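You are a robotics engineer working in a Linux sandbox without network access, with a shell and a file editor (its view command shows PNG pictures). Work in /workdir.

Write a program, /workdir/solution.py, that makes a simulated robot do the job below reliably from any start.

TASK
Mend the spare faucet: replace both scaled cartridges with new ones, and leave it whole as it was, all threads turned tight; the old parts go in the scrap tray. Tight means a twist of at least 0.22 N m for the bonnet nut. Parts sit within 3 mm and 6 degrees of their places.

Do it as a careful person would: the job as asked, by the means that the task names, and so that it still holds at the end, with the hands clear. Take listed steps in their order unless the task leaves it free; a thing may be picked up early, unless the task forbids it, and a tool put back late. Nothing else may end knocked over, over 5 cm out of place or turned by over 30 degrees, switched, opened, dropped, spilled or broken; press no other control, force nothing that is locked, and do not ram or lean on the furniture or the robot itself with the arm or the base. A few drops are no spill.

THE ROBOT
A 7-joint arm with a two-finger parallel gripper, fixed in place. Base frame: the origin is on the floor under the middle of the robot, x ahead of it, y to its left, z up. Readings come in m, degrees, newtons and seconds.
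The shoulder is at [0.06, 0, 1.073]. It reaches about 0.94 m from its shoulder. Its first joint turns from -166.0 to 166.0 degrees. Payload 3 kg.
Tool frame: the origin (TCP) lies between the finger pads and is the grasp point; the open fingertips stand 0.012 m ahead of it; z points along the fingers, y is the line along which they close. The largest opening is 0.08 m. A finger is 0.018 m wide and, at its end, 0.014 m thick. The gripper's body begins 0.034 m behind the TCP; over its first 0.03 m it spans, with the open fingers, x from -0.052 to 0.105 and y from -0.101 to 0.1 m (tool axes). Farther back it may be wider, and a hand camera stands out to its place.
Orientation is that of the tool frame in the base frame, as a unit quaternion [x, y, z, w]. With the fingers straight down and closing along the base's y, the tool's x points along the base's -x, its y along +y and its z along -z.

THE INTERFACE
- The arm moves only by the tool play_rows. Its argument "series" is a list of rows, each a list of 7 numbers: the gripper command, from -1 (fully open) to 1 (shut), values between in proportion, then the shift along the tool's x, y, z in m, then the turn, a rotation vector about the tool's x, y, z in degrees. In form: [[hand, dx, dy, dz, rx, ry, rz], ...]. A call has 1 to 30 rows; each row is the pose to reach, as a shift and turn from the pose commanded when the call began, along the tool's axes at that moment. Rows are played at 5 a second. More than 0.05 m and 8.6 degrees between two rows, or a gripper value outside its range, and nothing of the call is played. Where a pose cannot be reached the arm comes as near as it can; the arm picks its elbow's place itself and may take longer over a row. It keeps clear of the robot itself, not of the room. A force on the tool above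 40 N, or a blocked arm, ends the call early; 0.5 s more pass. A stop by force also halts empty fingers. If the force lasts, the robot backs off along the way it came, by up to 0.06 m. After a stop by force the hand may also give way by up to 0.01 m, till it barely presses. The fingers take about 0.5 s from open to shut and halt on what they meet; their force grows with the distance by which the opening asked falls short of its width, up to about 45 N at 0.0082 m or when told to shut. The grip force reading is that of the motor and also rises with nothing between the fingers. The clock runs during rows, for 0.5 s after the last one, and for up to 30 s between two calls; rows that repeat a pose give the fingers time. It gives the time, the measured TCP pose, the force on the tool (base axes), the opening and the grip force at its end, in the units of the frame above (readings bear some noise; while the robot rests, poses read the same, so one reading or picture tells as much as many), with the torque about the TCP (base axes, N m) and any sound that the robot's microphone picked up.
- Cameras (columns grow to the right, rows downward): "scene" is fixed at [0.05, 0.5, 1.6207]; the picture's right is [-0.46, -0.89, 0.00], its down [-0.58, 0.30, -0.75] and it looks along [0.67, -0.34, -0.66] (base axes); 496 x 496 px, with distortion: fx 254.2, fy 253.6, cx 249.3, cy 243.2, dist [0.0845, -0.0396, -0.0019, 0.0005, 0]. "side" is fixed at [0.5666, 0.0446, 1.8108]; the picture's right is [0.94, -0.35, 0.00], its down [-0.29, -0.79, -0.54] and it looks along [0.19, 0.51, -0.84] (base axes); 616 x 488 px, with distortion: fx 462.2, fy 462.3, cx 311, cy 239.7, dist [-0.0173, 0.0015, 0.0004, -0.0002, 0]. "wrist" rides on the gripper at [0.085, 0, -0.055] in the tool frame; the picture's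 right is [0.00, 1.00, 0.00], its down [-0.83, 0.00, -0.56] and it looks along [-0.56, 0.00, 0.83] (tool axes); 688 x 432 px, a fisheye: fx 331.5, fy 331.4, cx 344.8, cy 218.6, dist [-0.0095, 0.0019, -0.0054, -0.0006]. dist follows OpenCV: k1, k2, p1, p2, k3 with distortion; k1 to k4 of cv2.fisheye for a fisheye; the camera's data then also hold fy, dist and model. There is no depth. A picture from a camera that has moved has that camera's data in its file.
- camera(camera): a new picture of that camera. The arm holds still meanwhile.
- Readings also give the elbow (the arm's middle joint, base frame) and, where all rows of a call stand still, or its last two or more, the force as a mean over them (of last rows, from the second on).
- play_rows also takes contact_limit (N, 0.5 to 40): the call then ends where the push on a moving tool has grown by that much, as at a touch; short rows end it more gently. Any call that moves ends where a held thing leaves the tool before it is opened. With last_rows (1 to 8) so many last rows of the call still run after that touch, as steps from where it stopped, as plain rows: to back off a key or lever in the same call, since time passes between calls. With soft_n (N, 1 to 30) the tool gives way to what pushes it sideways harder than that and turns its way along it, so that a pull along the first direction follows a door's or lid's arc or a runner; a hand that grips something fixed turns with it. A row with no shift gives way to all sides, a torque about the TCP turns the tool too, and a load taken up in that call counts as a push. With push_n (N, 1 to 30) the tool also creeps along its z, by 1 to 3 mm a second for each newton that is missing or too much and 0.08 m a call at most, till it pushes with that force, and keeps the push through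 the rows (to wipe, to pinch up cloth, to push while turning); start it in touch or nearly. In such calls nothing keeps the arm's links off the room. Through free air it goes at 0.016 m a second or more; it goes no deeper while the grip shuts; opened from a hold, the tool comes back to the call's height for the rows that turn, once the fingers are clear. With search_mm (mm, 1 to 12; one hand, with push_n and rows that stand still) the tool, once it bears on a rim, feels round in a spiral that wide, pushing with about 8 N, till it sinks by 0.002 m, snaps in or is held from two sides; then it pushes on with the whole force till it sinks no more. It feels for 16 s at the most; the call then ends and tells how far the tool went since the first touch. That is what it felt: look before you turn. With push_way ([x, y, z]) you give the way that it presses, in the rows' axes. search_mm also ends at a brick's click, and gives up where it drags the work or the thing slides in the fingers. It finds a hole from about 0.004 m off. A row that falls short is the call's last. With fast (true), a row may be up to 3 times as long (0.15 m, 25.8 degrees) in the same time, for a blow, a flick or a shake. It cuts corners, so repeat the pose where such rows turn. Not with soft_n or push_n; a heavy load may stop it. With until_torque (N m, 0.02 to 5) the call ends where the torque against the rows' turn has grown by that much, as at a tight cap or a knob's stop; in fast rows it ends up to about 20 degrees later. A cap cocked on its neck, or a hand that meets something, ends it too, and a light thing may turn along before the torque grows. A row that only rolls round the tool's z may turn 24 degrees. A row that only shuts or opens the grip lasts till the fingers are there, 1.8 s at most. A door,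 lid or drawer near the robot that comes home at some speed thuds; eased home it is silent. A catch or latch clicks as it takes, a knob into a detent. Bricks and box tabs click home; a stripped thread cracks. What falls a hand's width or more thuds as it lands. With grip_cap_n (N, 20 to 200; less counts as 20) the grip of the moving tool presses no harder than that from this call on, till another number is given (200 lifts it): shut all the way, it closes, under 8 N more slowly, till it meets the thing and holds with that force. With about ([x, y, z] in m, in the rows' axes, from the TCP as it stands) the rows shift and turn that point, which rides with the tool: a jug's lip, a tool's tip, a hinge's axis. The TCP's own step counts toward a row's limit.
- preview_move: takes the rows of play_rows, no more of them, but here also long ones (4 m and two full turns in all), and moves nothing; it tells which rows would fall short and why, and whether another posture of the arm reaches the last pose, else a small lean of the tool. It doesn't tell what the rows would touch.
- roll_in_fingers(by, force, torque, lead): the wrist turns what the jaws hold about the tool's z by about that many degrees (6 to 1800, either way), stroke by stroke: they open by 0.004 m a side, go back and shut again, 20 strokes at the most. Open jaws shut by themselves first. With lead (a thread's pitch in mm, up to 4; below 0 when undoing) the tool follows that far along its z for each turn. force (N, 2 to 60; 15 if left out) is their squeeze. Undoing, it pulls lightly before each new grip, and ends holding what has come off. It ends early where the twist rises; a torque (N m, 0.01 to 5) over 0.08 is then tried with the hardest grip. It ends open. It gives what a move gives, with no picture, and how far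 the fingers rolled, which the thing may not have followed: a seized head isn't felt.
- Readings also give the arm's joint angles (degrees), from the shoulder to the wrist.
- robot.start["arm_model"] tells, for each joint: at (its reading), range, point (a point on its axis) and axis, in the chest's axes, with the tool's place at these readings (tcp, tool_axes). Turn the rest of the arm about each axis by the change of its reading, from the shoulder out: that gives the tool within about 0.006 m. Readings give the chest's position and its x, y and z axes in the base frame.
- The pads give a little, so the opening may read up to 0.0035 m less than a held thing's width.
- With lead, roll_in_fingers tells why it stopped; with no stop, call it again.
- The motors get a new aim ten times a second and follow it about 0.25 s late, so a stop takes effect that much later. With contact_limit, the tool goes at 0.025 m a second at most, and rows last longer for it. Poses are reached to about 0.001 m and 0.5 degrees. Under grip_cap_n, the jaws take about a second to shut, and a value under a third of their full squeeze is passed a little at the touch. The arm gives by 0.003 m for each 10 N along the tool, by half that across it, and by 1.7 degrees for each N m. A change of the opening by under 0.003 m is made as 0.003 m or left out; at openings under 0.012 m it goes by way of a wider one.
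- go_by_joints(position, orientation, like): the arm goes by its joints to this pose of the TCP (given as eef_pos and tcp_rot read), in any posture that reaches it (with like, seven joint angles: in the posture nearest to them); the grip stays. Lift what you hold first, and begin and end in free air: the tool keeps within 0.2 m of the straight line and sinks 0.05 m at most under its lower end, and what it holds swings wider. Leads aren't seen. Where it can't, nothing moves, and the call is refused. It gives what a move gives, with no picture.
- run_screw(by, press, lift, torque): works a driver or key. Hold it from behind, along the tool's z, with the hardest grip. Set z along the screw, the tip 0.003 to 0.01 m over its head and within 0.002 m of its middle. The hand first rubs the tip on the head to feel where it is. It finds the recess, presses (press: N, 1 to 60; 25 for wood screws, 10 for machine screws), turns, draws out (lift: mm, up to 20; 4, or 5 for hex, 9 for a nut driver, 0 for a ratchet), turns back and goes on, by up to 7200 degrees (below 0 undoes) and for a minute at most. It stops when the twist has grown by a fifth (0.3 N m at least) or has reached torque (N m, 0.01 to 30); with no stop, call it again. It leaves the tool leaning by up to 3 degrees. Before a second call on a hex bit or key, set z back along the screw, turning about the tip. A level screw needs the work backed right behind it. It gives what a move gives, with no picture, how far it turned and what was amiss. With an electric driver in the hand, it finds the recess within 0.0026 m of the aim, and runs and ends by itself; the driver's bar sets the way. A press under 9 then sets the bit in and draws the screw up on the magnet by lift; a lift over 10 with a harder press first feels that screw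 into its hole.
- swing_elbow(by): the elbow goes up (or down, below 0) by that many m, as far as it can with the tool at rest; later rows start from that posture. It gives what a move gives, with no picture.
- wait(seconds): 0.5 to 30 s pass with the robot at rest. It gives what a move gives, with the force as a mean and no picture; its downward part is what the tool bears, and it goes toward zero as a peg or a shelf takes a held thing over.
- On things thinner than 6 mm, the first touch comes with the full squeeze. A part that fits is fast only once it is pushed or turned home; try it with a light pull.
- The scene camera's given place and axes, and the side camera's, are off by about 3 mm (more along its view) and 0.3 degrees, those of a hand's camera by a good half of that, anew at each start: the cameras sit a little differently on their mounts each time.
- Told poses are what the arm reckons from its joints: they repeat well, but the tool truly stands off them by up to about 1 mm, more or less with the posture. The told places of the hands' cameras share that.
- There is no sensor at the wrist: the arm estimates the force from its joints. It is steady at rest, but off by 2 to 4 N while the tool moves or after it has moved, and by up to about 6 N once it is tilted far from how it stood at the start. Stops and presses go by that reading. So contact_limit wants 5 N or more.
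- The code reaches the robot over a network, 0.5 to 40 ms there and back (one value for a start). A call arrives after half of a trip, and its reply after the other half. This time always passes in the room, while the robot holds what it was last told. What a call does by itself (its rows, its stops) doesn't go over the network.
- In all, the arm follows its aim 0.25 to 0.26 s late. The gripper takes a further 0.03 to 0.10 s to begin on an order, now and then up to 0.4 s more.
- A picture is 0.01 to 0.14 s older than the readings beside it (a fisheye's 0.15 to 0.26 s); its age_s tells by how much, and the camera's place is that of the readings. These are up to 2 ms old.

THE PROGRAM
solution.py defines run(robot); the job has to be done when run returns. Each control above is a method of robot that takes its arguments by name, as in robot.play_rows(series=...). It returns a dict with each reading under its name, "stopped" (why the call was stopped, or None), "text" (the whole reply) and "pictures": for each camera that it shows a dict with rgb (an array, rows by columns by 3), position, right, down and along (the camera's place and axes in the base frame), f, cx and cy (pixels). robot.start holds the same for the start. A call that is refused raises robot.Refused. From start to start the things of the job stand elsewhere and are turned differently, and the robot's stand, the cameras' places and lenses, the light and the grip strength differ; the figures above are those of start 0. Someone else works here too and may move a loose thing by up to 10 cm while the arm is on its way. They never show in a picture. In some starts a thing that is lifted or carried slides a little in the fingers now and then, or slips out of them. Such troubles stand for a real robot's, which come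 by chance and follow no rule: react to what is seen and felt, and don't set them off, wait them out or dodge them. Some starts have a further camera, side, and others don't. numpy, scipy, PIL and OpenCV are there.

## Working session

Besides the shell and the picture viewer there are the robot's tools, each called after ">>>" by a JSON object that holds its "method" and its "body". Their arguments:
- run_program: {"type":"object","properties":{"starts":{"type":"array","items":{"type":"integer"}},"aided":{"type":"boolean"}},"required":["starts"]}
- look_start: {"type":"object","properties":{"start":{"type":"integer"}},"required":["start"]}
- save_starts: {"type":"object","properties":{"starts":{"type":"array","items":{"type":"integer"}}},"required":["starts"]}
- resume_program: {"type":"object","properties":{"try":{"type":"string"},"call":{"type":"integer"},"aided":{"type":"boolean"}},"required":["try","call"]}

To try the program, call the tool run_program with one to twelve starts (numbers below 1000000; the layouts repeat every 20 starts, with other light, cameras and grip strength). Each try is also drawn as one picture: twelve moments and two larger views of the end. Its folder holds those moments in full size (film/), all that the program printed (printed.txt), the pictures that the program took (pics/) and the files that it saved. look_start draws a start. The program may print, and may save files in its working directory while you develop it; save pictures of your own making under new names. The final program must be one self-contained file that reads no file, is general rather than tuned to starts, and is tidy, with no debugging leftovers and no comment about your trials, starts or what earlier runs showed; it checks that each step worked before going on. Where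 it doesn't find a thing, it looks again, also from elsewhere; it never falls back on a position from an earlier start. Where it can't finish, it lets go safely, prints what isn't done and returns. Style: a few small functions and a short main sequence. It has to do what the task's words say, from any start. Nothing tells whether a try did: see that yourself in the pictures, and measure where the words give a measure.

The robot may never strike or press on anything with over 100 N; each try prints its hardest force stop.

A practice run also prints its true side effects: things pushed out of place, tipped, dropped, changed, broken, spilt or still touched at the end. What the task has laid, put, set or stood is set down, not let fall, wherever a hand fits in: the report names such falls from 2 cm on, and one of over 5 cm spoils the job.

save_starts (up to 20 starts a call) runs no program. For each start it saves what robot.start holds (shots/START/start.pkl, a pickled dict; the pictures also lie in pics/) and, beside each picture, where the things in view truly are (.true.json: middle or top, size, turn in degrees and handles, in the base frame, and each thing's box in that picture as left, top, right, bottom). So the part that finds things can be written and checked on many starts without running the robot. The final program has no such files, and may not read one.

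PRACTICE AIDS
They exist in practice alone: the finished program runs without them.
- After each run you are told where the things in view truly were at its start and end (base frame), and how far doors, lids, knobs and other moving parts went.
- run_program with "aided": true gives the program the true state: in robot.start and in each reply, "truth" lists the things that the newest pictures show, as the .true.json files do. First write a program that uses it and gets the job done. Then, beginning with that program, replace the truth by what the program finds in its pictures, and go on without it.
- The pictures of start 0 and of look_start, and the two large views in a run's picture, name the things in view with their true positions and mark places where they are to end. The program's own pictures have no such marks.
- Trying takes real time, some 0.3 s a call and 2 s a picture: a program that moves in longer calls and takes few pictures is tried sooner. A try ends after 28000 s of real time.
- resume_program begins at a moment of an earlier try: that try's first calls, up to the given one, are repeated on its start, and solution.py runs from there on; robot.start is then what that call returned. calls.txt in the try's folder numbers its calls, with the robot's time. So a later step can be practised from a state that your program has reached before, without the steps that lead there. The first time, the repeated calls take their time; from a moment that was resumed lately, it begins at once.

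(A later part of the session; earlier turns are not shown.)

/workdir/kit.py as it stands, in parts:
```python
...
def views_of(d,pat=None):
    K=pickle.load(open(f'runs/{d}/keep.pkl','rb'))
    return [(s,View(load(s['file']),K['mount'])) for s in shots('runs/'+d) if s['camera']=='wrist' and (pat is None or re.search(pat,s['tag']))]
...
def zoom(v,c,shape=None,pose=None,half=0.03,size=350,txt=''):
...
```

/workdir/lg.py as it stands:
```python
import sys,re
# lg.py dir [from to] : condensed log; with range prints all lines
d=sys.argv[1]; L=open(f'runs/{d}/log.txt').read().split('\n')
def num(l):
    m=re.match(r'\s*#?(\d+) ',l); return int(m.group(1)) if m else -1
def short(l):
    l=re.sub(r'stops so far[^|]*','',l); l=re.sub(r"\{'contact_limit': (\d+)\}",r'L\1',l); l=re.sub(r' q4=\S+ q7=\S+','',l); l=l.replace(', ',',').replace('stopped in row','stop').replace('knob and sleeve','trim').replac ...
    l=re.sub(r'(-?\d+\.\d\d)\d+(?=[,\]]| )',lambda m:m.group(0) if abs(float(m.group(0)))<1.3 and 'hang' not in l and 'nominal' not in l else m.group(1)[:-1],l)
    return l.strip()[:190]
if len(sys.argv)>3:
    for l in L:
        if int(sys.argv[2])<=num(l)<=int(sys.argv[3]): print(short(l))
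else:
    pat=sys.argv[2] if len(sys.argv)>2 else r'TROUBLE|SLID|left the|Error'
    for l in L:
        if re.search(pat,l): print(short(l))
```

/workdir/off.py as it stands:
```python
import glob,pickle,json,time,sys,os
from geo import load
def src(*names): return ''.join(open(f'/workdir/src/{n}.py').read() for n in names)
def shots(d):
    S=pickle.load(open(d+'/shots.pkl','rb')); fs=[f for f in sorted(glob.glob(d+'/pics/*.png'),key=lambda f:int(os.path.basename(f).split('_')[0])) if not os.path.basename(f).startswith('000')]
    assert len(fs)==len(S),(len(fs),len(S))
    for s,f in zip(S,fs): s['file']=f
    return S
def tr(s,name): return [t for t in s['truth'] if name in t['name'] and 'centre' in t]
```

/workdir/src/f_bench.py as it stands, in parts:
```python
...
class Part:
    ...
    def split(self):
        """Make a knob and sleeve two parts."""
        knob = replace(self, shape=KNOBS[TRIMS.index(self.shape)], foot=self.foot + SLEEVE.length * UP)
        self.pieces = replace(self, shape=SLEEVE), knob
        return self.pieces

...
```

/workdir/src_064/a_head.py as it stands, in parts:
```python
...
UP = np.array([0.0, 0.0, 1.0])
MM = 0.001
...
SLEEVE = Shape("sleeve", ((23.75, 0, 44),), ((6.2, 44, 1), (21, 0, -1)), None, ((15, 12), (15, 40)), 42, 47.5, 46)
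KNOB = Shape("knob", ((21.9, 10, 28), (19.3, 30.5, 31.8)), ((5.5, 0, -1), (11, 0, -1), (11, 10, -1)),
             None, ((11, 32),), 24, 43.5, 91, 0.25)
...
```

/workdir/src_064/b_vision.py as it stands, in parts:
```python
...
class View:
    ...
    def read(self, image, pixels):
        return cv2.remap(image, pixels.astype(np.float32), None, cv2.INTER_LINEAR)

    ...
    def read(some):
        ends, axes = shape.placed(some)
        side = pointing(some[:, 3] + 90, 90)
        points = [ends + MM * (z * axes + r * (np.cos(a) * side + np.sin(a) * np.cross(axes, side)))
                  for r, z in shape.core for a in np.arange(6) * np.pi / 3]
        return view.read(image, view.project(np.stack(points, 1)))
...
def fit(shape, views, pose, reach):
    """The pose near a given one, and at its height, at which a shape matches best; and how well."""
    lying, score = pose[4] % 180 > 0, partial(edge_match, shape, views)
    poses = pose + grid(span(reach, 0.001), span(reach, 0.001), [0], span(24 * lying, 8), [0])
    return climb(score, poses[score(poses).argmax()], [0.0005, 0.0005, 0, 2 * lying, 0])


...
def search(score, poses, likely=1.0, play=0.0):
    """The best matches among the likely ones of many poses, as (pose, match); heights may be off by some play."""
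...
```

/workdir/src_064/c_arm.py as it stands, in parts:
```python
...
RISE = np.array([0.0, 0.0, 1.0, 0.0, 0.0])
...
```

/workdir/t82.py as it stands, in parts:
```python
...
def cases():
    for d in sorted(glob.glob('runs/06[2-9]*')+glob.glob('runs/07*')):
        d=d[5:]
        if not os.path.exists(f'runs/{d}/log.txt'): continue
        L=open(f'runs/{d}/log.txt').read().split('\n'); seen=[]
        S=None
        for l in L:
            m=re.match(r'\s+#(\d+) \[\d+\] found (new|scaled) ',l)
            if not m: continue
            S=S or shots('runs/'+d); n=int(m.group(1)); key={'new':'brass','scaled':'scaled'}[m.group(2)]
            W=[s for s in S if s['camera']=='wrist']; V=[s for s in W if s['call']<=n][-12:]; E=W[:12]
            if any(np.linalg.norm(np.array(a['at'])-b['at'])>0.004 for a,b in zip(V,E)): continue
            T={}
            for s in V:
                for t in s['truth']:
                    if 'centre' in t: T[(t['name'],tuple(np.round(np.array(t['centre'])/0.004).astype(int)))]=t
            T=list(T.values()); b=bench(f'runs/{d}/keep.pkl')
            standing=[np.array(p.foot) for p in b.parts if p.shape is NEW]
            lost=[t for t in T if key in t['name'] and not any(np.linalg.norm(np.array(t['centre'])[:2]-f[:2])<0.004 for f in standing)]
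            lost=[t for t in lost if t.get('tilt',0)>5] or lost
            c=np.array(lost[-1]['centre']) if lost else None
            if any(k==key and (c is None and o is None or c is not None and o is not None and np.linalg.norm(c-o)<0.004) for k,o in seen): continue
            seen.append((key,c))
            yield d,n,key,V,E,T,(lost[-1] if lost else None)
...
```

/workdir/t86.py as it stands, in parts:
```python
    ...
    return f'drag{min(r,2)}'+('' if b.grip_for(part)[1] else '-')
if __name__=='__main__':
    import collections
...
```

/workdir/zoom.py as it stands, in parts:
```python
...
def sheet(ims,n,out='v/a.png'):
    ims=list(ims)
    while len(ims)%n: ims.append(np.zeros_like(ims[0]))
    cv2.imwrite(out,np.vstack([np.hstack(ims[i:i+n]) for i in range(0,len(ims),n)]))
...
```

```bash
cd /workdir && python3 lg.py 064_start568 240 254 | cut -c1-200 | head -30; echo; python3 lg.py 064_start568 'spot hot|see hot|grip hot' | head -8; echo;  python3 lg.py 064_start561 348 362 | cut -c1-220; cat t40.py
```

```text
240 [439.9] screw n=2  p=[0.5499,0.5695,0.9426] yaw=34.8 lean=0.3 F=[0.1,0.9,0.3] Mz=0.58 w=0.0344 gf=31.9
241 [440.8] screw n=2  p=[0.5499,0.5694,0.9426] yaw=32.9 lean=0.3 F=[0.7,1.8,0.0] Mz=0.69 w=0.0344 gf=32.0
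#241 [441] wind 0.14 [0.21,0.2,0.13,0.22,0.33,0.29,0.29,0.44,0.55] tight
242 [441.7] screw n=2  p=[0.5499,0.5694,0.9426] yaw=32.8 lean=0.3 F=[-0.1,1.9,0.0] Mz=0.17 w=0.0344 gf=32.4
#242 [442] turned 1100.6 [0.07,0.14,0.17]
243 [442.6] screw n=1  p=[0.5499,0.5695,0.9426] yaw=32.8 lean=0.3 F=[-0.2,1.5,0.1] Mz=0.09 w=0.0484 gf=0.0
244 [444.1] screw n=5  p=[0.5497,0.569,1.0015] yaw=32.8 lean=0.3 F=[0.3,0.9,-2.7] Mz=0.2 w=0.0484 gf=0.1
#244 [444] grip hot trim [0.6159,0.4006,0.9071,124.5,0.0] 5 part [0.6159,0.4006,0.8596,34.5,0.0]
245 [445.4] grasp hot trim n=1  p=[0.5497,0.5691,1.0016] yaw=32.8 lean=0.3 F=[0.3,0.8,-2.7] Mz=0.24 w=0.0605 gf=0.0
246 [450.4] grasp hot trim n=22  p=[0.6154,0.4014,0.9945] yaw=124.7 lean=0.1 F=[1.2,-0.2,-1.8] Mz=0.12 w=0.0605 gf=0.0
247 [452.6] grasp hot trim n=8  p=[0.6166,0.4005,0.964] yaw=124.5 lean=-0.4 F=[0.5,-1.5,-0.5] Mz=0.23 w=0.0605 gf=0.1
#248 [453] see hot trim [0.6168,0.4001,0.8596,34.5,0.0] moved [0.875,-0.5] match 0.5346
249 [453.8] grasp hot trim n=2 L12 p=[0.6166,0.3998,0.956] yaw=124.5 lean=-0.1 F=[0.7,0.1,0.2] Mz=0.2 w=0.0605 gf=0.1
250 [457.9] grasp hot trim n=20 L8 p=[0.6169,0.4016,0.9215] yaw=124.5 lean=0.2 F=[-1.4,0.3,-0.1] Mz=0.22 w=0.0605 gf=0.0 stop 18: TOUCH
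251 [459.1] grasp hot trim n=9 L8 p=[0.6167,0.4006,0.922] yaw=125.0 lean=0.2 F=[-3.2,1.6,-0.7] Mz=0.14 w=0.0605 gf=0.1 stop 3: TOUCH
#251 [459] TROUBLE grasp hot trim the fingers did not get down to the hot trim
252 [460.0] recover n=1  p=[0.6162,0.4011,0.9222] yaw=125.0 lean=0.5 F=[-3.0,1.7,0.8] Mz=0.19 w=0.0732 gf=0.1
253 [461.4] recover n=4  p=[0.6167,0.4009,0.9616] yaw=125.0 lean=0.4 F=[0.2,-0.7,-2.2] Mz=-0.05 w=0.0735 gf=0.2
254 [462.2] recover n=1  p=[0.6167,0.4009,0.9616] yaw=125.0 lean=0.4 F=[0.2,-0.7,-2.2] Mz=-0.06 w=0.08 gf=0.0

#32 [33] grip hot trim [0.5481,0.5687,0.9531,49.3,0.0] 5 part [0.5481,0.5687,0.9056,0.0,0.0]
#35 [53] see hot trim [0.5472,0.5687,0.9056,0.0,0.0] moved [-0.9375,0.0] match 0.6622
#42 [64] spot hot trim [0.615,0.4,0.8596,34.6,-0.104] room 4 t0
#50 [79] see hot trim [0.6159,0.4006,0.8596,34.5,0.0] moved [0.875,0.625] match 0.6756
#244 [444] grip hot trim [0.6159,0.4006,0.9071,124.5,0.0] 5 part [0.6159,0.4006,0.8596,34.5,0.0]
#248 [453] see hot trim [0.6168,0.4001,0.8596,34.5,0.0] moved [0.875,-0.5] match 0.5346
#278 [496] grip hot knob [0.6148,0.401,0.9276,34.5,0.0] 4 part [0.6148,0.401,0.9036,34.5,0.0]
#281 [518] see hot knob [0.6161,0.4006,0.9036,34.5,0.0] moved [1.3,-0.4375] match 0.8217

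348 [650.9] push n=1  p=[0.5575,0.2808,0.963] yaw=118.3 lean=-25.7 F=[0.6,-1.3,1.2] Mz=0.12 w=0.0209 gf=0.0
349 [652.2] push n=4  p=[0.5568,0.2819,0.9938] yaw=118.3 lean=-25.4 F=[0.0,-2.2,-2.6] Mz=-0.24 w=0.0209 gf=0.0
350 [653.1] push n=2  p=[0.5582,0.2804,1.0019] yaw=118.3 lean=-25.9 F=[0.0,-1.9,-0.9] Mz=-0.01 w=0.0209 gf=0.1
351 [654.7] push n=5  p=[0.5562,0.2823,1.0027] yaw=118.4 lean=0.2 F=[1.1,-1.3,-0.1] Mz=0.09 w=0.0209 gf=0.0
352 [655.6] push n=1  p=[0.5562,0.2822,1.0027] yaw=118.4 lean=0.2 F=[1.1,-1.3,-0.1] Mz=0.1 w=0.0 gf=21.4
353 [656.5] push n=2 L12 p=[0.5556,0.2808,0.9981] yaw=118.4 lean=0.2 F=[0.2,-1.5,0.4] Mz=0.03 w=0.0 gf=20.5
354 [657.4] push n=2 L12 p=[0.5564,0.2823,0.9982] yaw=118.4 lean=-0.3 F=[-0.4,-2.0,-0.3] Mz=0.07 w=0.0 gf=21.2
355 [658.8] push n=3 L6 p=[0.5562,0.2822,0.9866] yaw=118.4 lean=-0.2 F=[0.2,-0.5,0.7] Mz=0.12 w=0.0 gf=21.4 stop 2: TOUCH
356 [662.6] push n=25 L25 p=[0.5566,0.2827,0.9863] yaw=118.5 lean=-0.2 F=[0.2,-1.1,2.6] Mz=0.18 w=0.0 gf=20.7 stop 16: TOUCH
357 [663.3] push n=1  p=[0.5555,0.283,0.9864] yaw=118.5 lean=-0.1 F=[0.5,-1.2,3.5] Mz=0.08 w=0.0 gf=21.0
358 [664.0] push n=2  p=[0.5552,0.283,0.9867] yaw=118.5 lean=0.0 F=[2.0,-0.4,-0.4] Mz=-0.01 w=0.0 gf=0.1 stop 2: the force on the tool passed its limit at 40 N (the readings are from after t
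#358 [664] TROUBLE push the hand was held up on its way
359 [664.9] recover n=1  p=[0.5553,0.2831,0.9862] yaw=118.5 lean=0.0 F=[0.6,-1.0,-0.2] Mz=-0.03 w=0.013 gf=0.0
360 [666.2] recover n=4  p=[0.5552,0.2835,1.027] yaw=118.5 lean=-0.1 F=[0.5,-1.0,0.2] Mz=-0.06 w=0.013 gf=0.0
361 [667.3] recover n=1  p=[0.5552,0.2835,1.0269] yaw=118.5 lean=-0.1 F=[0.5,-0.9,0.3] Mz=-0.08 w=0.0797 gf=0.1
362 [671.5] recover n=18  p=[0.4057,0.1544,1.2268] yaw=-8.6 lean=-0.2 F=[-0.4,-0.7,0.0] Mz=-0.13 w=0.0797 gf=0.1
from kit import *
ims=[]
for a in sys.argv[1:]:
    d,c=a.split(':')
    for s,v in views_of(d):
        if s['call']==int(c): ims.append(cv2.putText(np.ascontiguousarray(v.rgb[:,:,::-1]),a,(3,14),0,.5,(0,255,255),1))
sheet(ims,2)
```

```bash
cd /workdir && python3 t40.py 064_start568:50 064_start568:248 064_start568:281 064_start568:288 && python3 lg.py 064_start568 306 330 | cut -c1-170 | tail -22
```

```text
#316 [583] TROUBLE set hot knob the hand was held up on its way
317 [584.3] recover n=2  p=[0.4354,0.642,0.9263] yaw=49.7 lean=-0.8 F=[0.4,5.7,34.6] Mz=-0.05 w=0.0431 gf=34.2
#317 [584] spot hot knob [0.435,0.64,0.8596,49.6,-0.1094] room 4 t0
318 [587.2] set hot knob n=2  p=[0.4352,0.6425,0.9264] yaw=49.7 lean=-0.9 F=[0.4,0.6,6.4] Mz=-0.03 w=0.0431 gf=33.6 stop 2: the force on the tool passed its limit at 51 N
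#318 [587] TROUBLE set hot knob the hand was held up on its way
319 [588.1] recover n=2  p=[0.4353,0.6425,0.9264] yaw=49.7 lean=-1.0 F=[0.1,0.2,7.1] Mz=-0.02 w=0.0431 gf=34.2
#319 [588] spot hot knob [0.435,0.64,0.8596,49.6,-0.1094] room 4 t0
320 [591.2] set hot knob n=2  p=[0.4353,0.6424,0.9264] yaw=49.8 lean=-0.8 F=[-0.4,3.7,21.5] Mz=-0.01 w=0.0431 gf=33.3
321 [592.1] set hot knob n=2  p=[0.4353,0.6426,0.9264] yaw=49.8 lean=-0.6 F=[0.0,5.9,35.8] Mz=-0.01 w=0.0431 gf=33.7
#321 [592] TROUBLE set hot knob the hand was held up on its way
322 [593.0] recover n=2  p=[0.4353,0.6426,0.9264] yaw=49.8 lean=-0.6 F=[-0.1,5.8,36.0] Mz=-0.04 w=0.0431 gf=33.5
#322 [593] spot hot knob [0.435,0.64,0.8596,49.7,-0.1094] room 4 t0
323 [595.8] set hot knob n=2  p=[0.4355,0.6429,0.9263] yaw=49.7 lean=-0.9 F=[-0.9,-0.1,6.9] Mz=0.04 w=0.0431 gf=33.5 stop 2: the force on the tool passed its limit at 52 
#323 [596] TROUBLE set hot knob the hand was held up on its way
324 [596.7] recover n=2  p=[0.4356,0.6429,0.9263] yaw=49.7 lean=-0.8 F=[-1.3,-0.3,7.9] Mz=0.07 w=0.0431 gf=33.4
#324 [597] spot hot knob [0.435,0.64,0.8596,49.6,-0.1094] room 4 t0
325 [599.6] set hot knob n=2  p=[0.4355,0.6428,0.9263] yaw=49.8 lean=-0.8 F=[-1.8,4.8,21.8] Mz=0.11 w=0.0431 gf=33.1
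326 [600.5] set hot knob n=2  p=[0.4354,0.6426,0.9263] yaw=49.8 lean=-0.9 F=[0.0,7.7,36.1] Mz=0.16 w=0.0431 gf=33.4
#326 [600] TROUBLE set hot knob the hand was held up on its way
327 [601.4] set hot knob n=8 L6 p=[0.4357,0.6432,0.9263] yaw=49.8 lean=-0.8 F=[-1.9,0.3,6.0] Mz=0.24 w=0.0431 gf=33.4 stop 1: the force on the tool passed its limit at 45
328 [602.7] set hot knob n=1  p=[0.4358,0.6431,0.9259] yaw=49.8 lean=-0.8 F=[-0.6,0.2,-2.5] Mz=0.27 w=0.0561 gf=0.0
329 [605.8] set hot knob n=4 L10 p=[0.4357,0.643,0.986] yaw=49.8 lean=-0.8 F=[-0.2,0.7,-4.1] Mz=0.09 w=0.0561 gf=0.1
```

View /workdir/v/a.png

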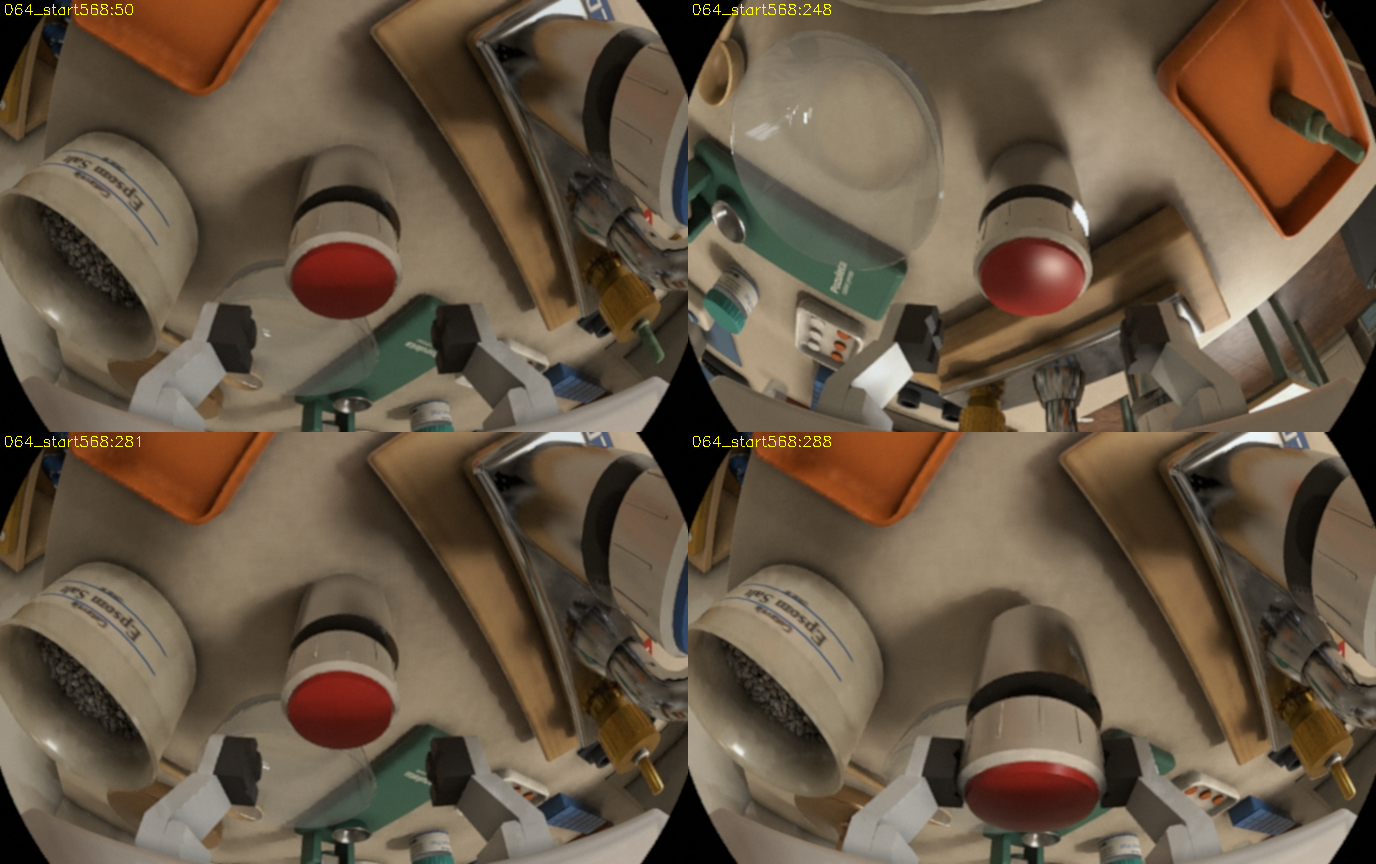

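```bash
cd /workdir && cat kit.py | cut -c1-200; grep -l -E 'grip (hot|cold) knob \[.*part \[[0-9.]+, [0-9.]+, 0\.90[0-9]*,' runs/*/log.txt | wc -l; grep -E 'grip (hot|cold) knob \[.*part \[[0-9.]+, [0-9.]+, 0\.90[0-9]*,' runs/*/log.txt | cut -c1-60 | tail -30
```

```text
from off import *
import re
exec(src('a_head','b_vision','c_arm','d_stereo','e_chart','f_bench','g_survey','h_fitter','i_main'))
from zoom import sheet
np.set_printoptions(suppress=True,linewidth=200,precision=3)
class SPY: tag=''
LOG=[]; LOUD=[False]
def say(*a):
    l=' '.join(str(np.round(x,3)) if isinstance(x,(np.ndarray,float,np.floating)) else str(x) for x in a); LOG.append(l)
    if LOUD[0]: print('   ',l)
terr=lambda *a:''; true=lambda n:[]
def bench(f):
    K=pickle.load(open(f,'rb')); b=Bench.__new__(Bench); feet=K['feet']; b.floor=feet[0,2]-KNOB.seat*MM
    b.parts=[Part(shape, np.r_[foot[:2], b.floor + shape.seat * MM]) for foot, trim in zip(feet, TRIMS) for shape in (BOSS, OLD, NUT, trim)]
    b.valves=[p for p in b.parts if p.shape is BOSS]
    away = depth_inside(relief(b.bars(b.parts)) == 0)
    b.around = (away < 0.3) & (np.linalg.norm(PLACES - SHOULDER[:2], axis=2) < 0.96)
    b.clutter=K['clutter'].astype(np.float32); b.bare=K['bare']; b.tray=K['tray']; b.parts+=[Part(NEW,f) for f in K['new']]
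    b.clutter=np.where(b.clutter>b.floor+0.003,np.maximum(b.clutter,b.floor+0.013),b.clutter).astype(np.float32)
    b.panel=Panel.__new__(Panel); b.panel.__dict__=K['panel']; b.K=K
    i=int(re.findall(r'(\d+)(?:/keep)?\.pkl',f)[0])%20
    if not re.search(r'runs/0(4[2-9]|[5-9])',f): b.clutter=np.maximum(b.clutter,relief([Part(GLASS_BOWL,np.r_[pickle.load(open('v/bowls.pkl','rb'))[i],b.floor]).bar]))
    return b
def views_of(d,pat=None):
    K=pickle.load(open(f'runs/{d}/keep.pkl','rb'))
    return [(s,View(load(s['file']),K['mount'])) for s in shots('runs/'+d) if s['camera']=='wrist' and (pat is None or re.search(pat,s['tag']))]
def draw(b,pts=None):
    h=b.heights(b.parts)-b.floor
    im=cv2.applyColorMap(np.uint8(np.clip(h/0.15,0,1)*255),cv2.COLORMAP_TURBO); im[(h<=0)]=(40,40,40); im[b.bare&(h<=0)]=(110,110,110)
    if b.tray is not None: im[b.tray&(h<0.03)]=(0,140,255)
    p=b.panel
    for u in np.linspace(0,p.LENGTH,30):
        for a in (0,0.2):
            i,j=cells(p.corner+u*p.up+a*p.across); im[i,j]=255
    if pts is not None:
        i,j=cells(pts); im[i,j]=(255,0,255)
    c=np.mean([v.foot for v in b.valves],0); i,j=cells(c)
    im=np.pad(im,((150,150),(150,150),(0,0)))[i+30:i+260,j:j+300][::-1,::-1]
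    return cv2.resize(im,None,fx=2.5,fy=2.5,interpolation=cv2.INTER_NEAREST)
def zoom(v,c,shape=None,pose=None,half=0.03,size=350,txt=''):
    a=unit(c-v.eye); r=unit(np.cross(a,UP)); dn=np.cross(a,r); u=np.linspace(-half,half,size); P=c+u[None,:,None]*r+u[:,None,None]*dn
    im=cv2.remap(np.float32(v.rgb[:,:,::-1]),v.project(P).astype(np.float32),None,cv2.INTER_CUBIC); im=(255*(im.clip(0,255)/255.)**0.7).astype(np.uint8).copy()
    if shape is not None:
        px,_,seen=outline(shape,v,np.array(pose,float)[None]); R=v.rays(px[0][seen[0]]); Q=v.eye+R*(((c-v.eye)@a)/(R@a))[:,None]-c
        for x,y in zip(Q@r,Q@dn): cv2.circle(im,(int((x+half)/2/half*size),int((y+half)/2/half*size)),1,(0,255,0),-1)
    cv2.putText(im,txt,(3,14),0,.5,(0,255,255),1)
    return im
11
runs/054_start2/log.txt:   #115 [204] grip hot knob [0.3981,
runs/054_start3/log.txt:   #144 [288] grip hot knob [0.5356,
runs/054_start3/log.txt:   #175 [334] grip hot knob [0.5348,
runs/054_start6/log.txt:   #309 [601] grip cold knob [0.4727
runs/055_start10/log.txt:   #69 [113] grip hot knob [0.5182,
runs/055_start11/log.txt:   #268 [585] grip cold knob [0.514
runs/055_start9/log.txt:   #87 [128] grip hot knob [0.4447, 
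runs/056_start13/log.txt:   #326 [629] grip cold knob [0.521
runs/062_start2/log.txt:   #486 [838] grip hot knob [0.3817,
runs/062_start2/log.txt:   #530 [923] grip hot knob [0.3806,
runs/064_start564/log.txt:   #274 [471] grip hot knob [0.453
runs/064_start566/log.txt:   #277 [481] grip hot knob [0.478
runs/064_start568/log.txt:   #278 [496] grip hot knob [0.614
```

```bash
cd /workdir && cat > t90.py <<'EOF'
from kit import *
import glob
ims=[]
for f in sorted(glob.glob('runs/*/log.txt')):
    d=f.split('/')[1]; L=open(f).read().split('\n')
    for i,l in enumerate(L):
        m=re.search(r'#(\d+) .* see (hot|cold) knob \[([-0-9.]+), ([-0-9.]+), (0\.90\d*),',l)
        if not m: continue
        c=int(m.group(1)); foot=np.array([float(m.group(k)) for k in (3,4,5)])
        vs=[(s,v) for s,v in views_of(d) if s['call']>c][:1]
        if not vs or 'lift' not in vs[0][0]['tag']: continue
        s,v=vs[0]; lift=s['at'][2]-foot[2]-KNOB.grip*MM
        stand=np.r_[foot-0.044*UP,0,0]
        print(d,c,round(lift,3),'stand %.2f hang %.2f'%(fit(SLEEVE,[v],stand,0.003)[1],fit(SLEEVE,[v],stand+lift*RISE,0.003)[1]),'wide %.2f %.2f'%(fit(SLEEVE,[v],stand,0.008)[1],fit(SLEEVE,[v],stand+lift*RISE,0.008)[1]))
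        ims.append(zoom(v,foot,half=0.06,size=260,txt=d))
sheet(ims,5)
EOF
python3 t90.py
```

```text
054_start2 118 0.031 stand 0.74 hang 0.04 wide 0.74 0.22
054_start6 312 0.031 stand 0.60 hang 0.10 wide 0.60 0.31
055_start10 72 0.031 stand 0.71 hang 0.18 wide 0.71 0.18
055_start11 271 0.032 stand 0.75 hang 0.13 wide 0.75 0.22
055_start9 90 0.032 stand 0.16 hang 0.57 wide 0.16 0.57
056_start13 329 0.031 stand 0.10 hang 0.03 wide 0.53 0.13
062_start2 489 0.032 stand 0.70 hang 0.17 wide 0.70 0.20
064_start564 277 0.032 stand 0.12 hang 0.05 wide 0.58 0.21
064_start566 280 0.031 stand 0.67 hang 0.08 wide 0.67 0.18
064_start568 281 0.031 stand 0.14 hang 0.47 wide 0.23 0.47
```

View /workdir/v/a.png

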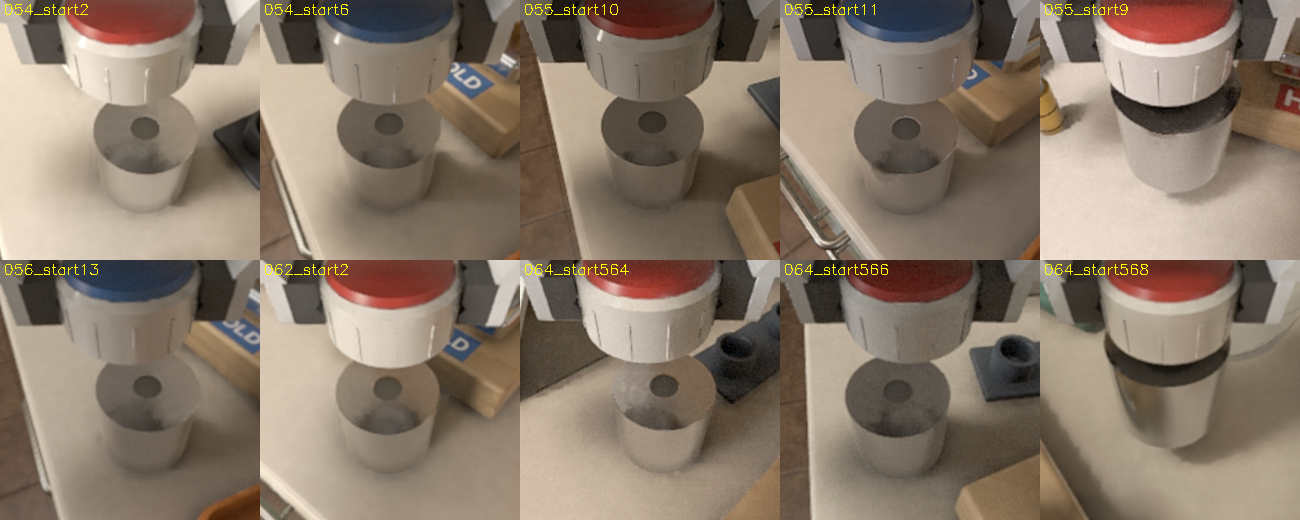

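```bash
cd /workdir && python3 lg.py 055_start9 36 58 | cut -c1-150 | head -32; echo ...; python3 lg.py 055_start9 87 110 | cut -c1-150 | head -36; head -c 600 runs/055_start9/printed.txt
```

```text
36 [59.1] grasp hot trim n=2 L12 p=[0.543,0.4432,1.003] yaw=42.9 lean=-0.0 F=[-1.5,-1.5,0.2] Mz=0.11 w=0.0598 gf=0.1
37 [63.9] grasp hot trim n=21 L8 p=[0.5436,0.4437,0.9537] yaw=42.5 lean=-0.0 F=[-0.7,-1.6,1.4] Mz=0.13 w=0.0598 gf=0.1
38 [65.3] grasp hot trim n=1  p=[0.5436,0.4437,0.9538] yaw=42.5 lean=0.0 F=[-0.8,-1.6,1.4] Mz=0.14 w=0.0465 gf=40.8
39 [66.5] lift hot trim n=2 L35 p=[0.5437,0.4434,0.9651] yaw=42.5 lean=-0.1 F=[0.4,-0.8,-2.2] Mz=0.07 w=0.0465 gf=41.4 heard: pop
40 [68.2] lift hot trim n=6  p=[0.5434,0.4437,1.0365] yaw=42.5 lean=0.1 F=[-2.1,-1.3,-0.4] Mz=-0.01 w=0.0465 gf=40.8
#41 [68] nominal [0.3,0.0,9.5] 0.0 ERR [0.1,0.5,0.6] t0
#41 [68] spot hot trim [0.4425,0.4975,0.8599,27.4,0.0238] room 4 t0
42 [75.9] set hot trim n=22  p=[0.4429,0.4978,0.9408] yaw=27.4 lean=-0.2 F=[1.5,0.6,-1.4] Mz=0.04 w=0.0465 gf=40.9
43 [77.0] set hot trim n=3  p=[0.443,0.4979,0.9409] yaw=27.4 lean=-0.2 F=[1.6,0.5,-1.3] Mz=0.04 w=0.0465 gf=40.9
#44 [77] nominal [0.3,0.0,9.5] 0.0 ERR [0.7,-0.3,1.0] t1
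45 [78.2] set hot trim n=2 L12 p=[0.4426,0.4977,0.9286] yaw=27.4 lean=0.4 F=[-0.8,0.2,-1.3] Mz=0.14 w=0.0465 gf=41.4
46 [81.1] set hot trim n=22 L5 p=[0.4432,0.4974,0.9077] yaw=27.4 lean=-0.2 F=[-1.4,0.2,2.1] Mz=-0.06 w=0.0465 gf=40.8 stop 12: TOUCH
#46 [81] gap [0.3813,-0.2656,-0.1]
47 [82.0] set hot trim n=1  p=[0.4432,0.4974,0.9077] yaw=27.4 lean=-0.2 F=[-1.1,0.6,1.6] Mz=-0.06 w=0.0605 gf=0.1
48 [83.5] set hot trim n=5  p=[0.4432,0.4972,0.9651] yaw=27.4 lean=-0.2 F=[-0.6,0.4,-1.1] Mz=-0.07 w=0.0605 gf=0.1
#49 [84] see hot trim [0.443,0.4973,0.8599,27.4,0.0] moved [0.5,-0.1875] match 0.8552 ERR [-0.0,0.3,0.9] t0
#49 [84] grip hot trim [0.443,0.4973,0.9074,27.4,0.0] 4 part [0.443,0.4973,0.8599,27.4,0.0]
50 [84.9] grasp hot trim n=1  p=[0.4432,0.4972,0.9649] yaw=27.4 lean=-0.2 F=[-0.6,0.3,-1.1] Mz=-0.08 w=0.0605 gf=0.1
51 [85.9] grasp hot trim n=2  p=[0.4432,0.4972,0.9649] yaw=27.4 lean=-0.2 F=[-0.6,0.3,-1.1] Mz=-0.07 w=0.0605 gf=0.0
#52 [86] see hot trim [0.4429,0.4973,0.8599,27.4,0.0] moved [-0.0625,-0.0625] match 0.8536 ERR [-0.1,0.3,0.9] t0
53 [87.1] grasp hot trim n=2 L12 p=[0.4425,0.4975,0.9562] yaw=27.4 lean=0.7 F=[0.2,-0.3,0.9] Mz=0.17 w=0.0605 gf=0.1
54 [88.0] grasp hot trim n=2 L12 p=[0.4434,0.4972,0.9576] yaw=27.4 lean=-0.2 F=[-0.2,-0.2,0.5] Mz=-0.11 w=0.0605 gf=0.0
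55 [92.8] grasp hot trim n=21 L8 p=[0.4425,0.4975,0.9068] yaw=27.4 lean=-0.1 F=[-1.6,-0.2,0.0] Mz=-0.06 w=0.0605 gf=0.0
56 [94.2] grasp hot trim n=1  p=[0.4425,0.4975,0.9069] yaw=27.4 lean=-0.2 F=[-1.6,-0.5,0.2] Mz=-0.03 w=0.0465 gf=41.1
57 [95.3] lift hot trim n=2 L35 p=[0.4427,0.4976,0.9192] yaw=27.4 lean=-0.1 F=[-1.4,-0.8,-4.3] Mz=0.03 w=0.0465 gf=40.7
58 [96.5] lift hot trim n=3  p=[0.4426,0.4972,0.9384] yaw=27.4 lean=-0.1 F=[-0.7,-0.4,-4.0] Mz=0.0 w=0.0465 gf=40.5
...
#87 [128] found hot trim [0.4447,0.5025,0.8565,0.0,0.0,0.6005] [0.4442,0.5004,0.8599,27.4,0.0,0.5965] [0.4472,0.511,0.8471,0.0,0.0,0.4625] [0.441,0.48
#87 [128] grip hot knob [0.4447,0.5025,0.9279,27.4,0.0] 5 part [0.4447,0.5025,0.9039,0.0,0.0]
88 [149.0] grasp hot knob n=1  p=[0.5172,0.3355,1.0805] yaw=138.4 lean=-0.0 F=[-0.4,-1.0,-0.4] Mz=0.03 w=0.056 gf=0.1
89 [152.8] grasp hot knob n=16  p=[0.4452,0.5024,0.9634] yaw=27.4 lean=0.5 F=[-0.7,-2.1,-0.3] Mz=0.02 w=0.056 gf=0.0
#90 [153] see hot knob [0.4444,0.5026,0.9039,0.0,0.0] moved [-0.3125,0.0625] match 0.7827 ERR [0.4,0.6,-0.1] t0
91 [153.9] grasp hot knob n=2 L12 p=[0.4447,0.5026,0.9554] yaw=27.1 lean=-0.2 F=[-0.5,-1.9,0.1] Mz=-0.01 w=0.056 gf=0.1
92 [157.0] grasp hot knob n=13 L8 p=[0.4444,0.5028,0.9278] yaw=27.5 lean=-0.2 F=[-0.3,0.5,3.1] Mz=0.1 w=0.056 gf=0.1
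93 [158.4] grasp hot knob n=1  p=[0.4444,0.5029,0.9278] yaw=27.5 lean=0.1 F=[0.1,-0.3,2.2] Mz=0.08 w=0.043 gf=41.1
94 [159.6] lift hot knob n=2 L35 p=[0.4444,0.5022,0.9398] yaw=27.5 lean=-0.2 F=[-0.9,-1.0,-2.0] Mz=0.09 w=0.043 gf=41.1
95 [160.7] lift hot knob n=3  p=[0.4444,0.5029,0.9603] yaw=27.5 lean=0.1 F=[-0.2,-1.0,-2.6] Mz=0.01 w=0.043 gf=41.0
#96 [161] nominal [0.1,-0.0,8.0] 0.0 ERR [0.3,0.9,0.4] t0
#96 [161] hang hot knob [0.75,0.4,-3.5] 0.6207
#96 [161] spot hot knob [0.435,0.2725,0.8599,42.5,0.0568] room 5 t0
97 [168.9] set hot knob n=22  p=[0.4358,0.2864,1.0209] yaw=41.7 lean=0.0 F=[-0.6,1.1,0.7] Mz=0.18 w=0.043 gf=40.8
98 [172.4] set hot knob n=15  p=[0.4353,0.2729,0.9173] yaw=42.7 lean=-0.3 F=[-1.3,-0.3,-0.3] Mz=0.04 w=0.043 gf=41.2
#99 [172] nominal [0.1,-0.0,8.0] 0.0 ERR [0.2,-0.2,0.4] t0
#99 [172] hang hot knob [0.6,-0.5,3.1] 0.5403
100 [173.7] set hot knob n=2 L12 p=[0.4349,0.2726,0.9055] yaw=42.2 lean=0.1 F=[-0.8,0.2,0.5] Mz=0.17 w=0.043 gf=40.4
101 [176.7] set hot knob n=16 L5 p=[0.4349,0.2731,0.8838] yaw=42.7 lean=0.2 F=[-0.7,-0.2,0.3] Mz=0.0 w=0.043 gf=40.7 stop 12: TOUCH
#101 [177] gap [-0.1905,0.5169,0.0]
102 [177.4] set hot knob n=1  p=[0.4349,0.2731,0.8837] yaw=42.7 lean=0.2 F=[-0.9,-0.3,-0.3] Mz=0.0 w=0.057 gf=0.0
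103 [178.7] set hot knob n=4  p=[0.4348,0.2728,0.9194] yaw=42.7 lean=0.3 F=[-0.5,-0.4,-1.4] Mz=0.0 w=0.057 gf=0.0
#104 [179] see hot knob [0.4353,0.2731,0.8599,42.7,0.0] moved [0.25,0.625] match 0.7024 ERR [1.3,1.1,-0.1] t0
#104 [179] grip sleeve [0.4444,0.5026,0.9019,27.4,0.0] 4 part [0.4444,0.5026,0.8599,0.0,0.0]
105 [180.4] grasp sleeve n=1  p=[0.4349,0.2729,0.9193] yaw=42.7 lean=0.3 F=[-0.6,-0.3,-1.4] Mz=0.0 w=0.0609 gf=0.1
106 [185.6] grasp sleeve n=22  p=[0.4445,0.5024,0.933] yaw=27.4 lean=-0.4 F=[0.0,0.2,-0.1] Mz=0.12 w=0.0609 gf=0.0
107 [186.3] grasp sleeve n=1  p=[0.4446,0.5024,0.932] yaw=27.5 lean=0.2 F=[-0.6,0.5,0.2] Mz=0.16 w=0.0609 gf=0.0
#108 [186] see sleeve [0.4729,0.5116,0.8599,0.0,0.0] moved [28.4,9.0] match 0.2075 ERR [33.9,-30.4,-0.1] t180
#108 [186] TROUBLE grasp sleeve the sleeve is not where it should be
109 [187.3] recover n=1  p=[0.4446,0.5024,0.932] yaw=27.4 lean=0.2 F=[-0.4,0.4,0.0] Mz=0.16 w=0.0738 gf=0.0
110 [188.7] recover n=4  p=[0.4445,0.5025,0.9714] yaw=27.4 lean=0.2 F=[-0.5,-0.9,-1.1] Mz=0.0 w=0.0738 gf=0.0
ok
gave up
Both cartridges are replaced.
cpu 827
```

```bash
cd /workdir && python3 lg.py 064_start564 | head -3; python3 lg.py 064_start566 | head -3; grep -c "sleeve does not go on" runs/0[4-6]*/printed.txt | grep -v ':0' | cut -c6-40 | tr '\n' ' '; echo; python3 lg.py 064_start564 231 247 | cut -c1-150 | head -30
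```

```text
#239 [426] TROUBLE offer hot trim the hot trim does not go on
#243 [433] TROUBLE offer hot trim the hot trim does not go on
048_start508/printed.txt:2 064_start564/printed.txt:1 064_start566/printed.txt:1 
231 [411.1] lift hot trim n=3  p=[0.4531,0.6342,0.9396] yaw=52.3 lean=0.2 F=[2.2,-1.1,-2.2] Mz=-0.06 w=0.0462 gf=28.5
#232 [411] nominal [0.1,-0.0,8.5] 0.2
233 [415.6] offer hot trim n=19  p=[0.4714,0.5293,1.0492] yaw=51.8 lean=0.1 F=[1.2,1.2,-2.1] Mz=0.02 w=0.0462 gf=28.1
#234 [416] nominal [0.1,-0.0,8.5] 0.2
#234 [416] see bonnet nut [0.4716,0.5297,0.9179,69.3,0.0] moved [-0.4375,0.25] match 0.7071
235 [416.9] offer hot trim n=2 L12 p=[0.4715,0.5302,1.0373] yaw=52.3 lean=0.1 F=[2.2,-0.2,-0.6] Mz=0.04 w=0.0462 gf=28.2
236 [421.8] offer hot trim n=22 L8 p=[0.4723,0.5291,0.9808] yaw=52.0 lean=0.4 F=[-0.5,-1.5,0.5] Mz=0.01 w=0.0462 gf=28.3
237 [423.3] offer hot trim n=13 L8 p=[0.4717,0.5294,0.9743] yaw=52.5 lean=-0.0 F=[1.4,-1.0,1.0] Mz=0.04 w=0.0462 gf=27.3 stop 5: TOUCH
238 [424.6] offer hot trim n=14 L8 p=[0.4718,0.5295,0.9743] yaw=51.8 lean=0.2 F=[1.0,-0.7,1.0] Mz=0.04 w=0.0462 gf=27.1 stop 4: TOUCH
#238 [425] gap [0.0516,-0.356,21.4]
239 [425.5] offer hot trim n=2  p=[0.4719,0.5295,1.0028] yaw=51.8 lean=0.2 F=[1.9,-1.0,-1.4] Mz=0.05 w=0.0462 gf=27.6
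#239 [426] TROUBLE offer hot trim the hot trim does not go on
240 [426.8] recover n=4  p=[0.4717,0.5298,1.0356] yaw=51.8 lean=0.4 F=[0.6,0.5,-2.5] Mz=-0.04 w=0.0462 gf=28.2
#240 [427] spot hot trim [0.4575,0.6325,0.8599,51.7,0.2056] room 4 t0
241 [433.8] set hot trim n=22  p=[0.4586,0.6325,0.9403] yaw=51.8 lean=0.2 F=[1.3,0.3,-0.4] Mz=0.01 w=0.0462 gf=27.9
242 [434.7] set hot trim n=2  p=[0.4573,0.6333,0.9397] yaw=51.8 lean=0.1 F=[1.4,-1.6,-1.1] Mz=0.01 w=0.0462 gf=27.8
#243 [435] nominal [0.1,-0.0,8.5] 0.2
244 [435.9] set hot trim n=2 L12 p=[0.4572,0.6319,0.9275] yaw=51.8 lean=0.2 F=[1.8,-1.4,0.1] Mz=0.01 w=0.0462 gf=28.5
245 [436.9] set hot trim n=2 L12 p=[0.4576,0.6329,0.9277] yaw=51.8 lean=0.2 F=[0.4,0.1,-2.1] Mz=-0.02 w=0.0462 gf=28.1
246 [439.9] set hot trim n=22 L5 p=[0.4581,0.6327,0.9069] yaw=51.8 lean=0.2 F=[0.3,-0.4,0.2] Mz=-0.03 w=0.0462 gf=28.0 stop 12: TOUCH
#246 [440] gap [0.4682,0.0325,0.0]
247 [440.8] set hot trim n=1  p=[0.4581,0.6327,0.9069] yaw=51.8 lean=0.2 F=[0.7,-0.2,-0.2] Mz=-0.02 w=0.0601 gf=0.1
```

```bash
cd /workdir && cat > t91.py <<'EOF'
from kit import *
import glob
from multiprocessing import Pool
def one(d):
    out=[]
    try: vs=views_of(d,'(offer|lift|set) (hot|cold) knob and')
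    except Exception as e: return out
    L=open(f'runs/{d}/log.txt').read()
    for s,v in vs:
        if s['width']>0.05 or s['width']<0.044: continue
        R=Rotation.from_quat(s['rot']).as_matrix(); at=np.array(s['at'])
        if abs(R[2,2])<0.99: continue
        nominal=np.r_[at+(0.044-0.0475)*UP,0,0]
        k,m=fit(KNOB,[v],nominal,0.006); sl,m2=fit(replace(SLEEVE,holes=()),[v],nominal-0.044*RISE,0.004)
        g=re.search(r'#\d+ \S+ gap \[[^\]]*, ([-0-9.]+)\]',L[L.index(f'#{s["call"]} '):]) if f'#{s["call"]} ' in L else None
        out.append((d,s['call'],s['tag'],((k-nominal)[:3]@R*1000)[:2],m,((sl-nominal)[:3]*[1,1,0]@R*1000)[:2],m2,float(g.group(1)) if g else None))
    return out
if __name__=='__main__':
    ds=[f.split('/')[1] for f in sorted(glob.glob('runs/0[4-6]*/log.txt')) if re.search('04[4-9]|05[0-379]|064',f.split('/')[1][:3])]
    rows=sum(Pool(8).map(one,ds),[]); pickle.dump(rows,open('v/t91.pkl','wb'))
    off=[r for r in rows if r[2].startswith('offer') and r[7] is not None]
    ok=np.array([r[3] for r in off if r[7]<4]); print(len(ok),'ok: mean',ok.mean(0),'sd',ok.std(0),'pct',np.percentile(ok,[0,5,95,100],axis=0).T)
    sl=np.array([r[5] for r in off if r[7]<4]); print('sleeve mean',sl.mean(0),sl.std(0))
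    for r in off:
        if r[7]>=4 or np.hypot(*(r[3]-ok.mean(0)))>1.6: print(r[0],r[1],'knob',r[3].round(1),round(r[4],2),'sleeve',r[5].round(1),round(r[6],2),'gap',r[7])
    for r in rows:
        if r[0] in('064_start564','064_start566','064_start568') and r[1]<260: print(r[0],r[1],r[2][:9],r[3].round(1),round(r[4],2),r[5].round(1))
EOF
nproc; time python3 t91.py | cut -c1-160 | head -60
```

```text
2
86 ok: mean [-0.544  0.214] sd [0.842 0.719] pct [[-3.141 -1.579  0.562  3.62 ]
 [-1.957 -0.772  1.33   3.064]]
sleeve mean [-1.214  0.414] [0.683 0.395]
048_start503 432 knob [1.1 0.9] 0.34 sleeve [0.3 1.3] 0.48 gap -0.2
048_start505 254 knob [-3.1  0.9] 0.26 sleeve [-2.   0.1] 0.51 gap 0.1
048_start508 210 knob [1.1 2.6] 0.3 sleeve [-0.6  0.1] 0.5 gap 20.8
048_start508 216 knob [0.2 3.9] 0.33 sleeve [-0.8  0.1] 0.41 gap 20.8
048_start508 223 knob [-0.8  6.4] 0.29 sleeve [-1.1  0. ] 0.42 gap 21.2
048_start508 229 knob [-0.   7.5] 0.36 sleeve [-1.1  0.5] 0.41 gap 20.7
048_start508 279 knob [0. 8.] 0.21 sleeve [1. 1.] 0.32 gap 17.8
048_start508 286 knob [1.3 6.2] 0.23 sleeve [1.1 0.4] 0.42 gap 18.0
048_start508 292 knob [1.7 4.3] 0.21 sleeve [1.4 1.4] 0.31 gap 18.0
048_start508 299 knob [2.3 2.2] 0.21 sleeve [-0.3  1.1] 0.38 gap 16.6
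053_start510 218 knob [-1.1 -2. ] 0.31 sleeve [-2.3  0.6] 0.51 gap -0.1
053_start510 412 knob [ 1.2 -0.6] 0.29 sleeve [-1.   0.3] 0.42 gap -0.2
053_start511 450 knob [1.1 0.1] 0.29 sleeve [-1.4  0.1] 0.49 gap -0.1
053_start519 503 knob [-1.   1.8] 0.35 sleeve [-0.7 -0.2] 0.47 gap 0.1
057_start522 266 knob [-1.4  3.1] 0.38 sleeve [-1.5 -0.1] 0.43 gap -0.3
057_start528 420 knob [ 0.6 -1.3] 0.3 sleeve [0.  0.8] 0.51 gap 0.0
064_start564 234 knob [-1.   6.7] 0.3 sleeve [-3.6  0.5] 0.36 gap 21.4
064_start566 238 knob [-0.1 -3.3] 0.36 sleeve [-1.   0.5] 0.46 gap 20.3
064_start570 237 knob [-2.1 -1.3] 0.33 sleeve [-3.2  0.3] 0.5 gap 0.8
064_start571 586 knob [ 3.6 -0.2] 0.4 sleeve [1.8 1.1] 0.51 gap -0.1
064_start564 42 lift hot  [-0.9 -0.2] 0.27 [-2.5  0.9]
064_start564 45 set hot k [-0.9 -0.5] 0.26 [-2.1  0.4]
064_start564 232 lift hot  [-1.   6.7] 0.28 [-3.1  1.3]
064_start564 234 offer hot [-1.   6.7] 0.3 [-3.6  0.5]
064_start564 243 set hot k [-1.2  7.4] 0.28 [-2.7  0.8]
064_start566 41 lift hot  [ 0.  -0.4] 0.35 [-1.1  0.5]
064_start566 44 set hot k [-0.1 -0.9] 0.34 [-2.  -0.8]
064_start566 236 lift hot  [-0.  -3.5] 0.37 [-0.9  0.4]
064_start566 238 offer hot [-0.1 -3.3] 0.36 [-1.   0.5]
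064_start566 247 set hot k [-1.8 -4.5] 0.4 [-1.1  0.2]
064_start568 42 lift hot  [-0.7 -0.6] 0.34 [-1.8  0.3]
064_start568 45 set hot k [-0.7 -0.8] 0.31 [-1.5  0. ]
real	0m10.916s
user	0m19.993s
sys	0m1.002s
```

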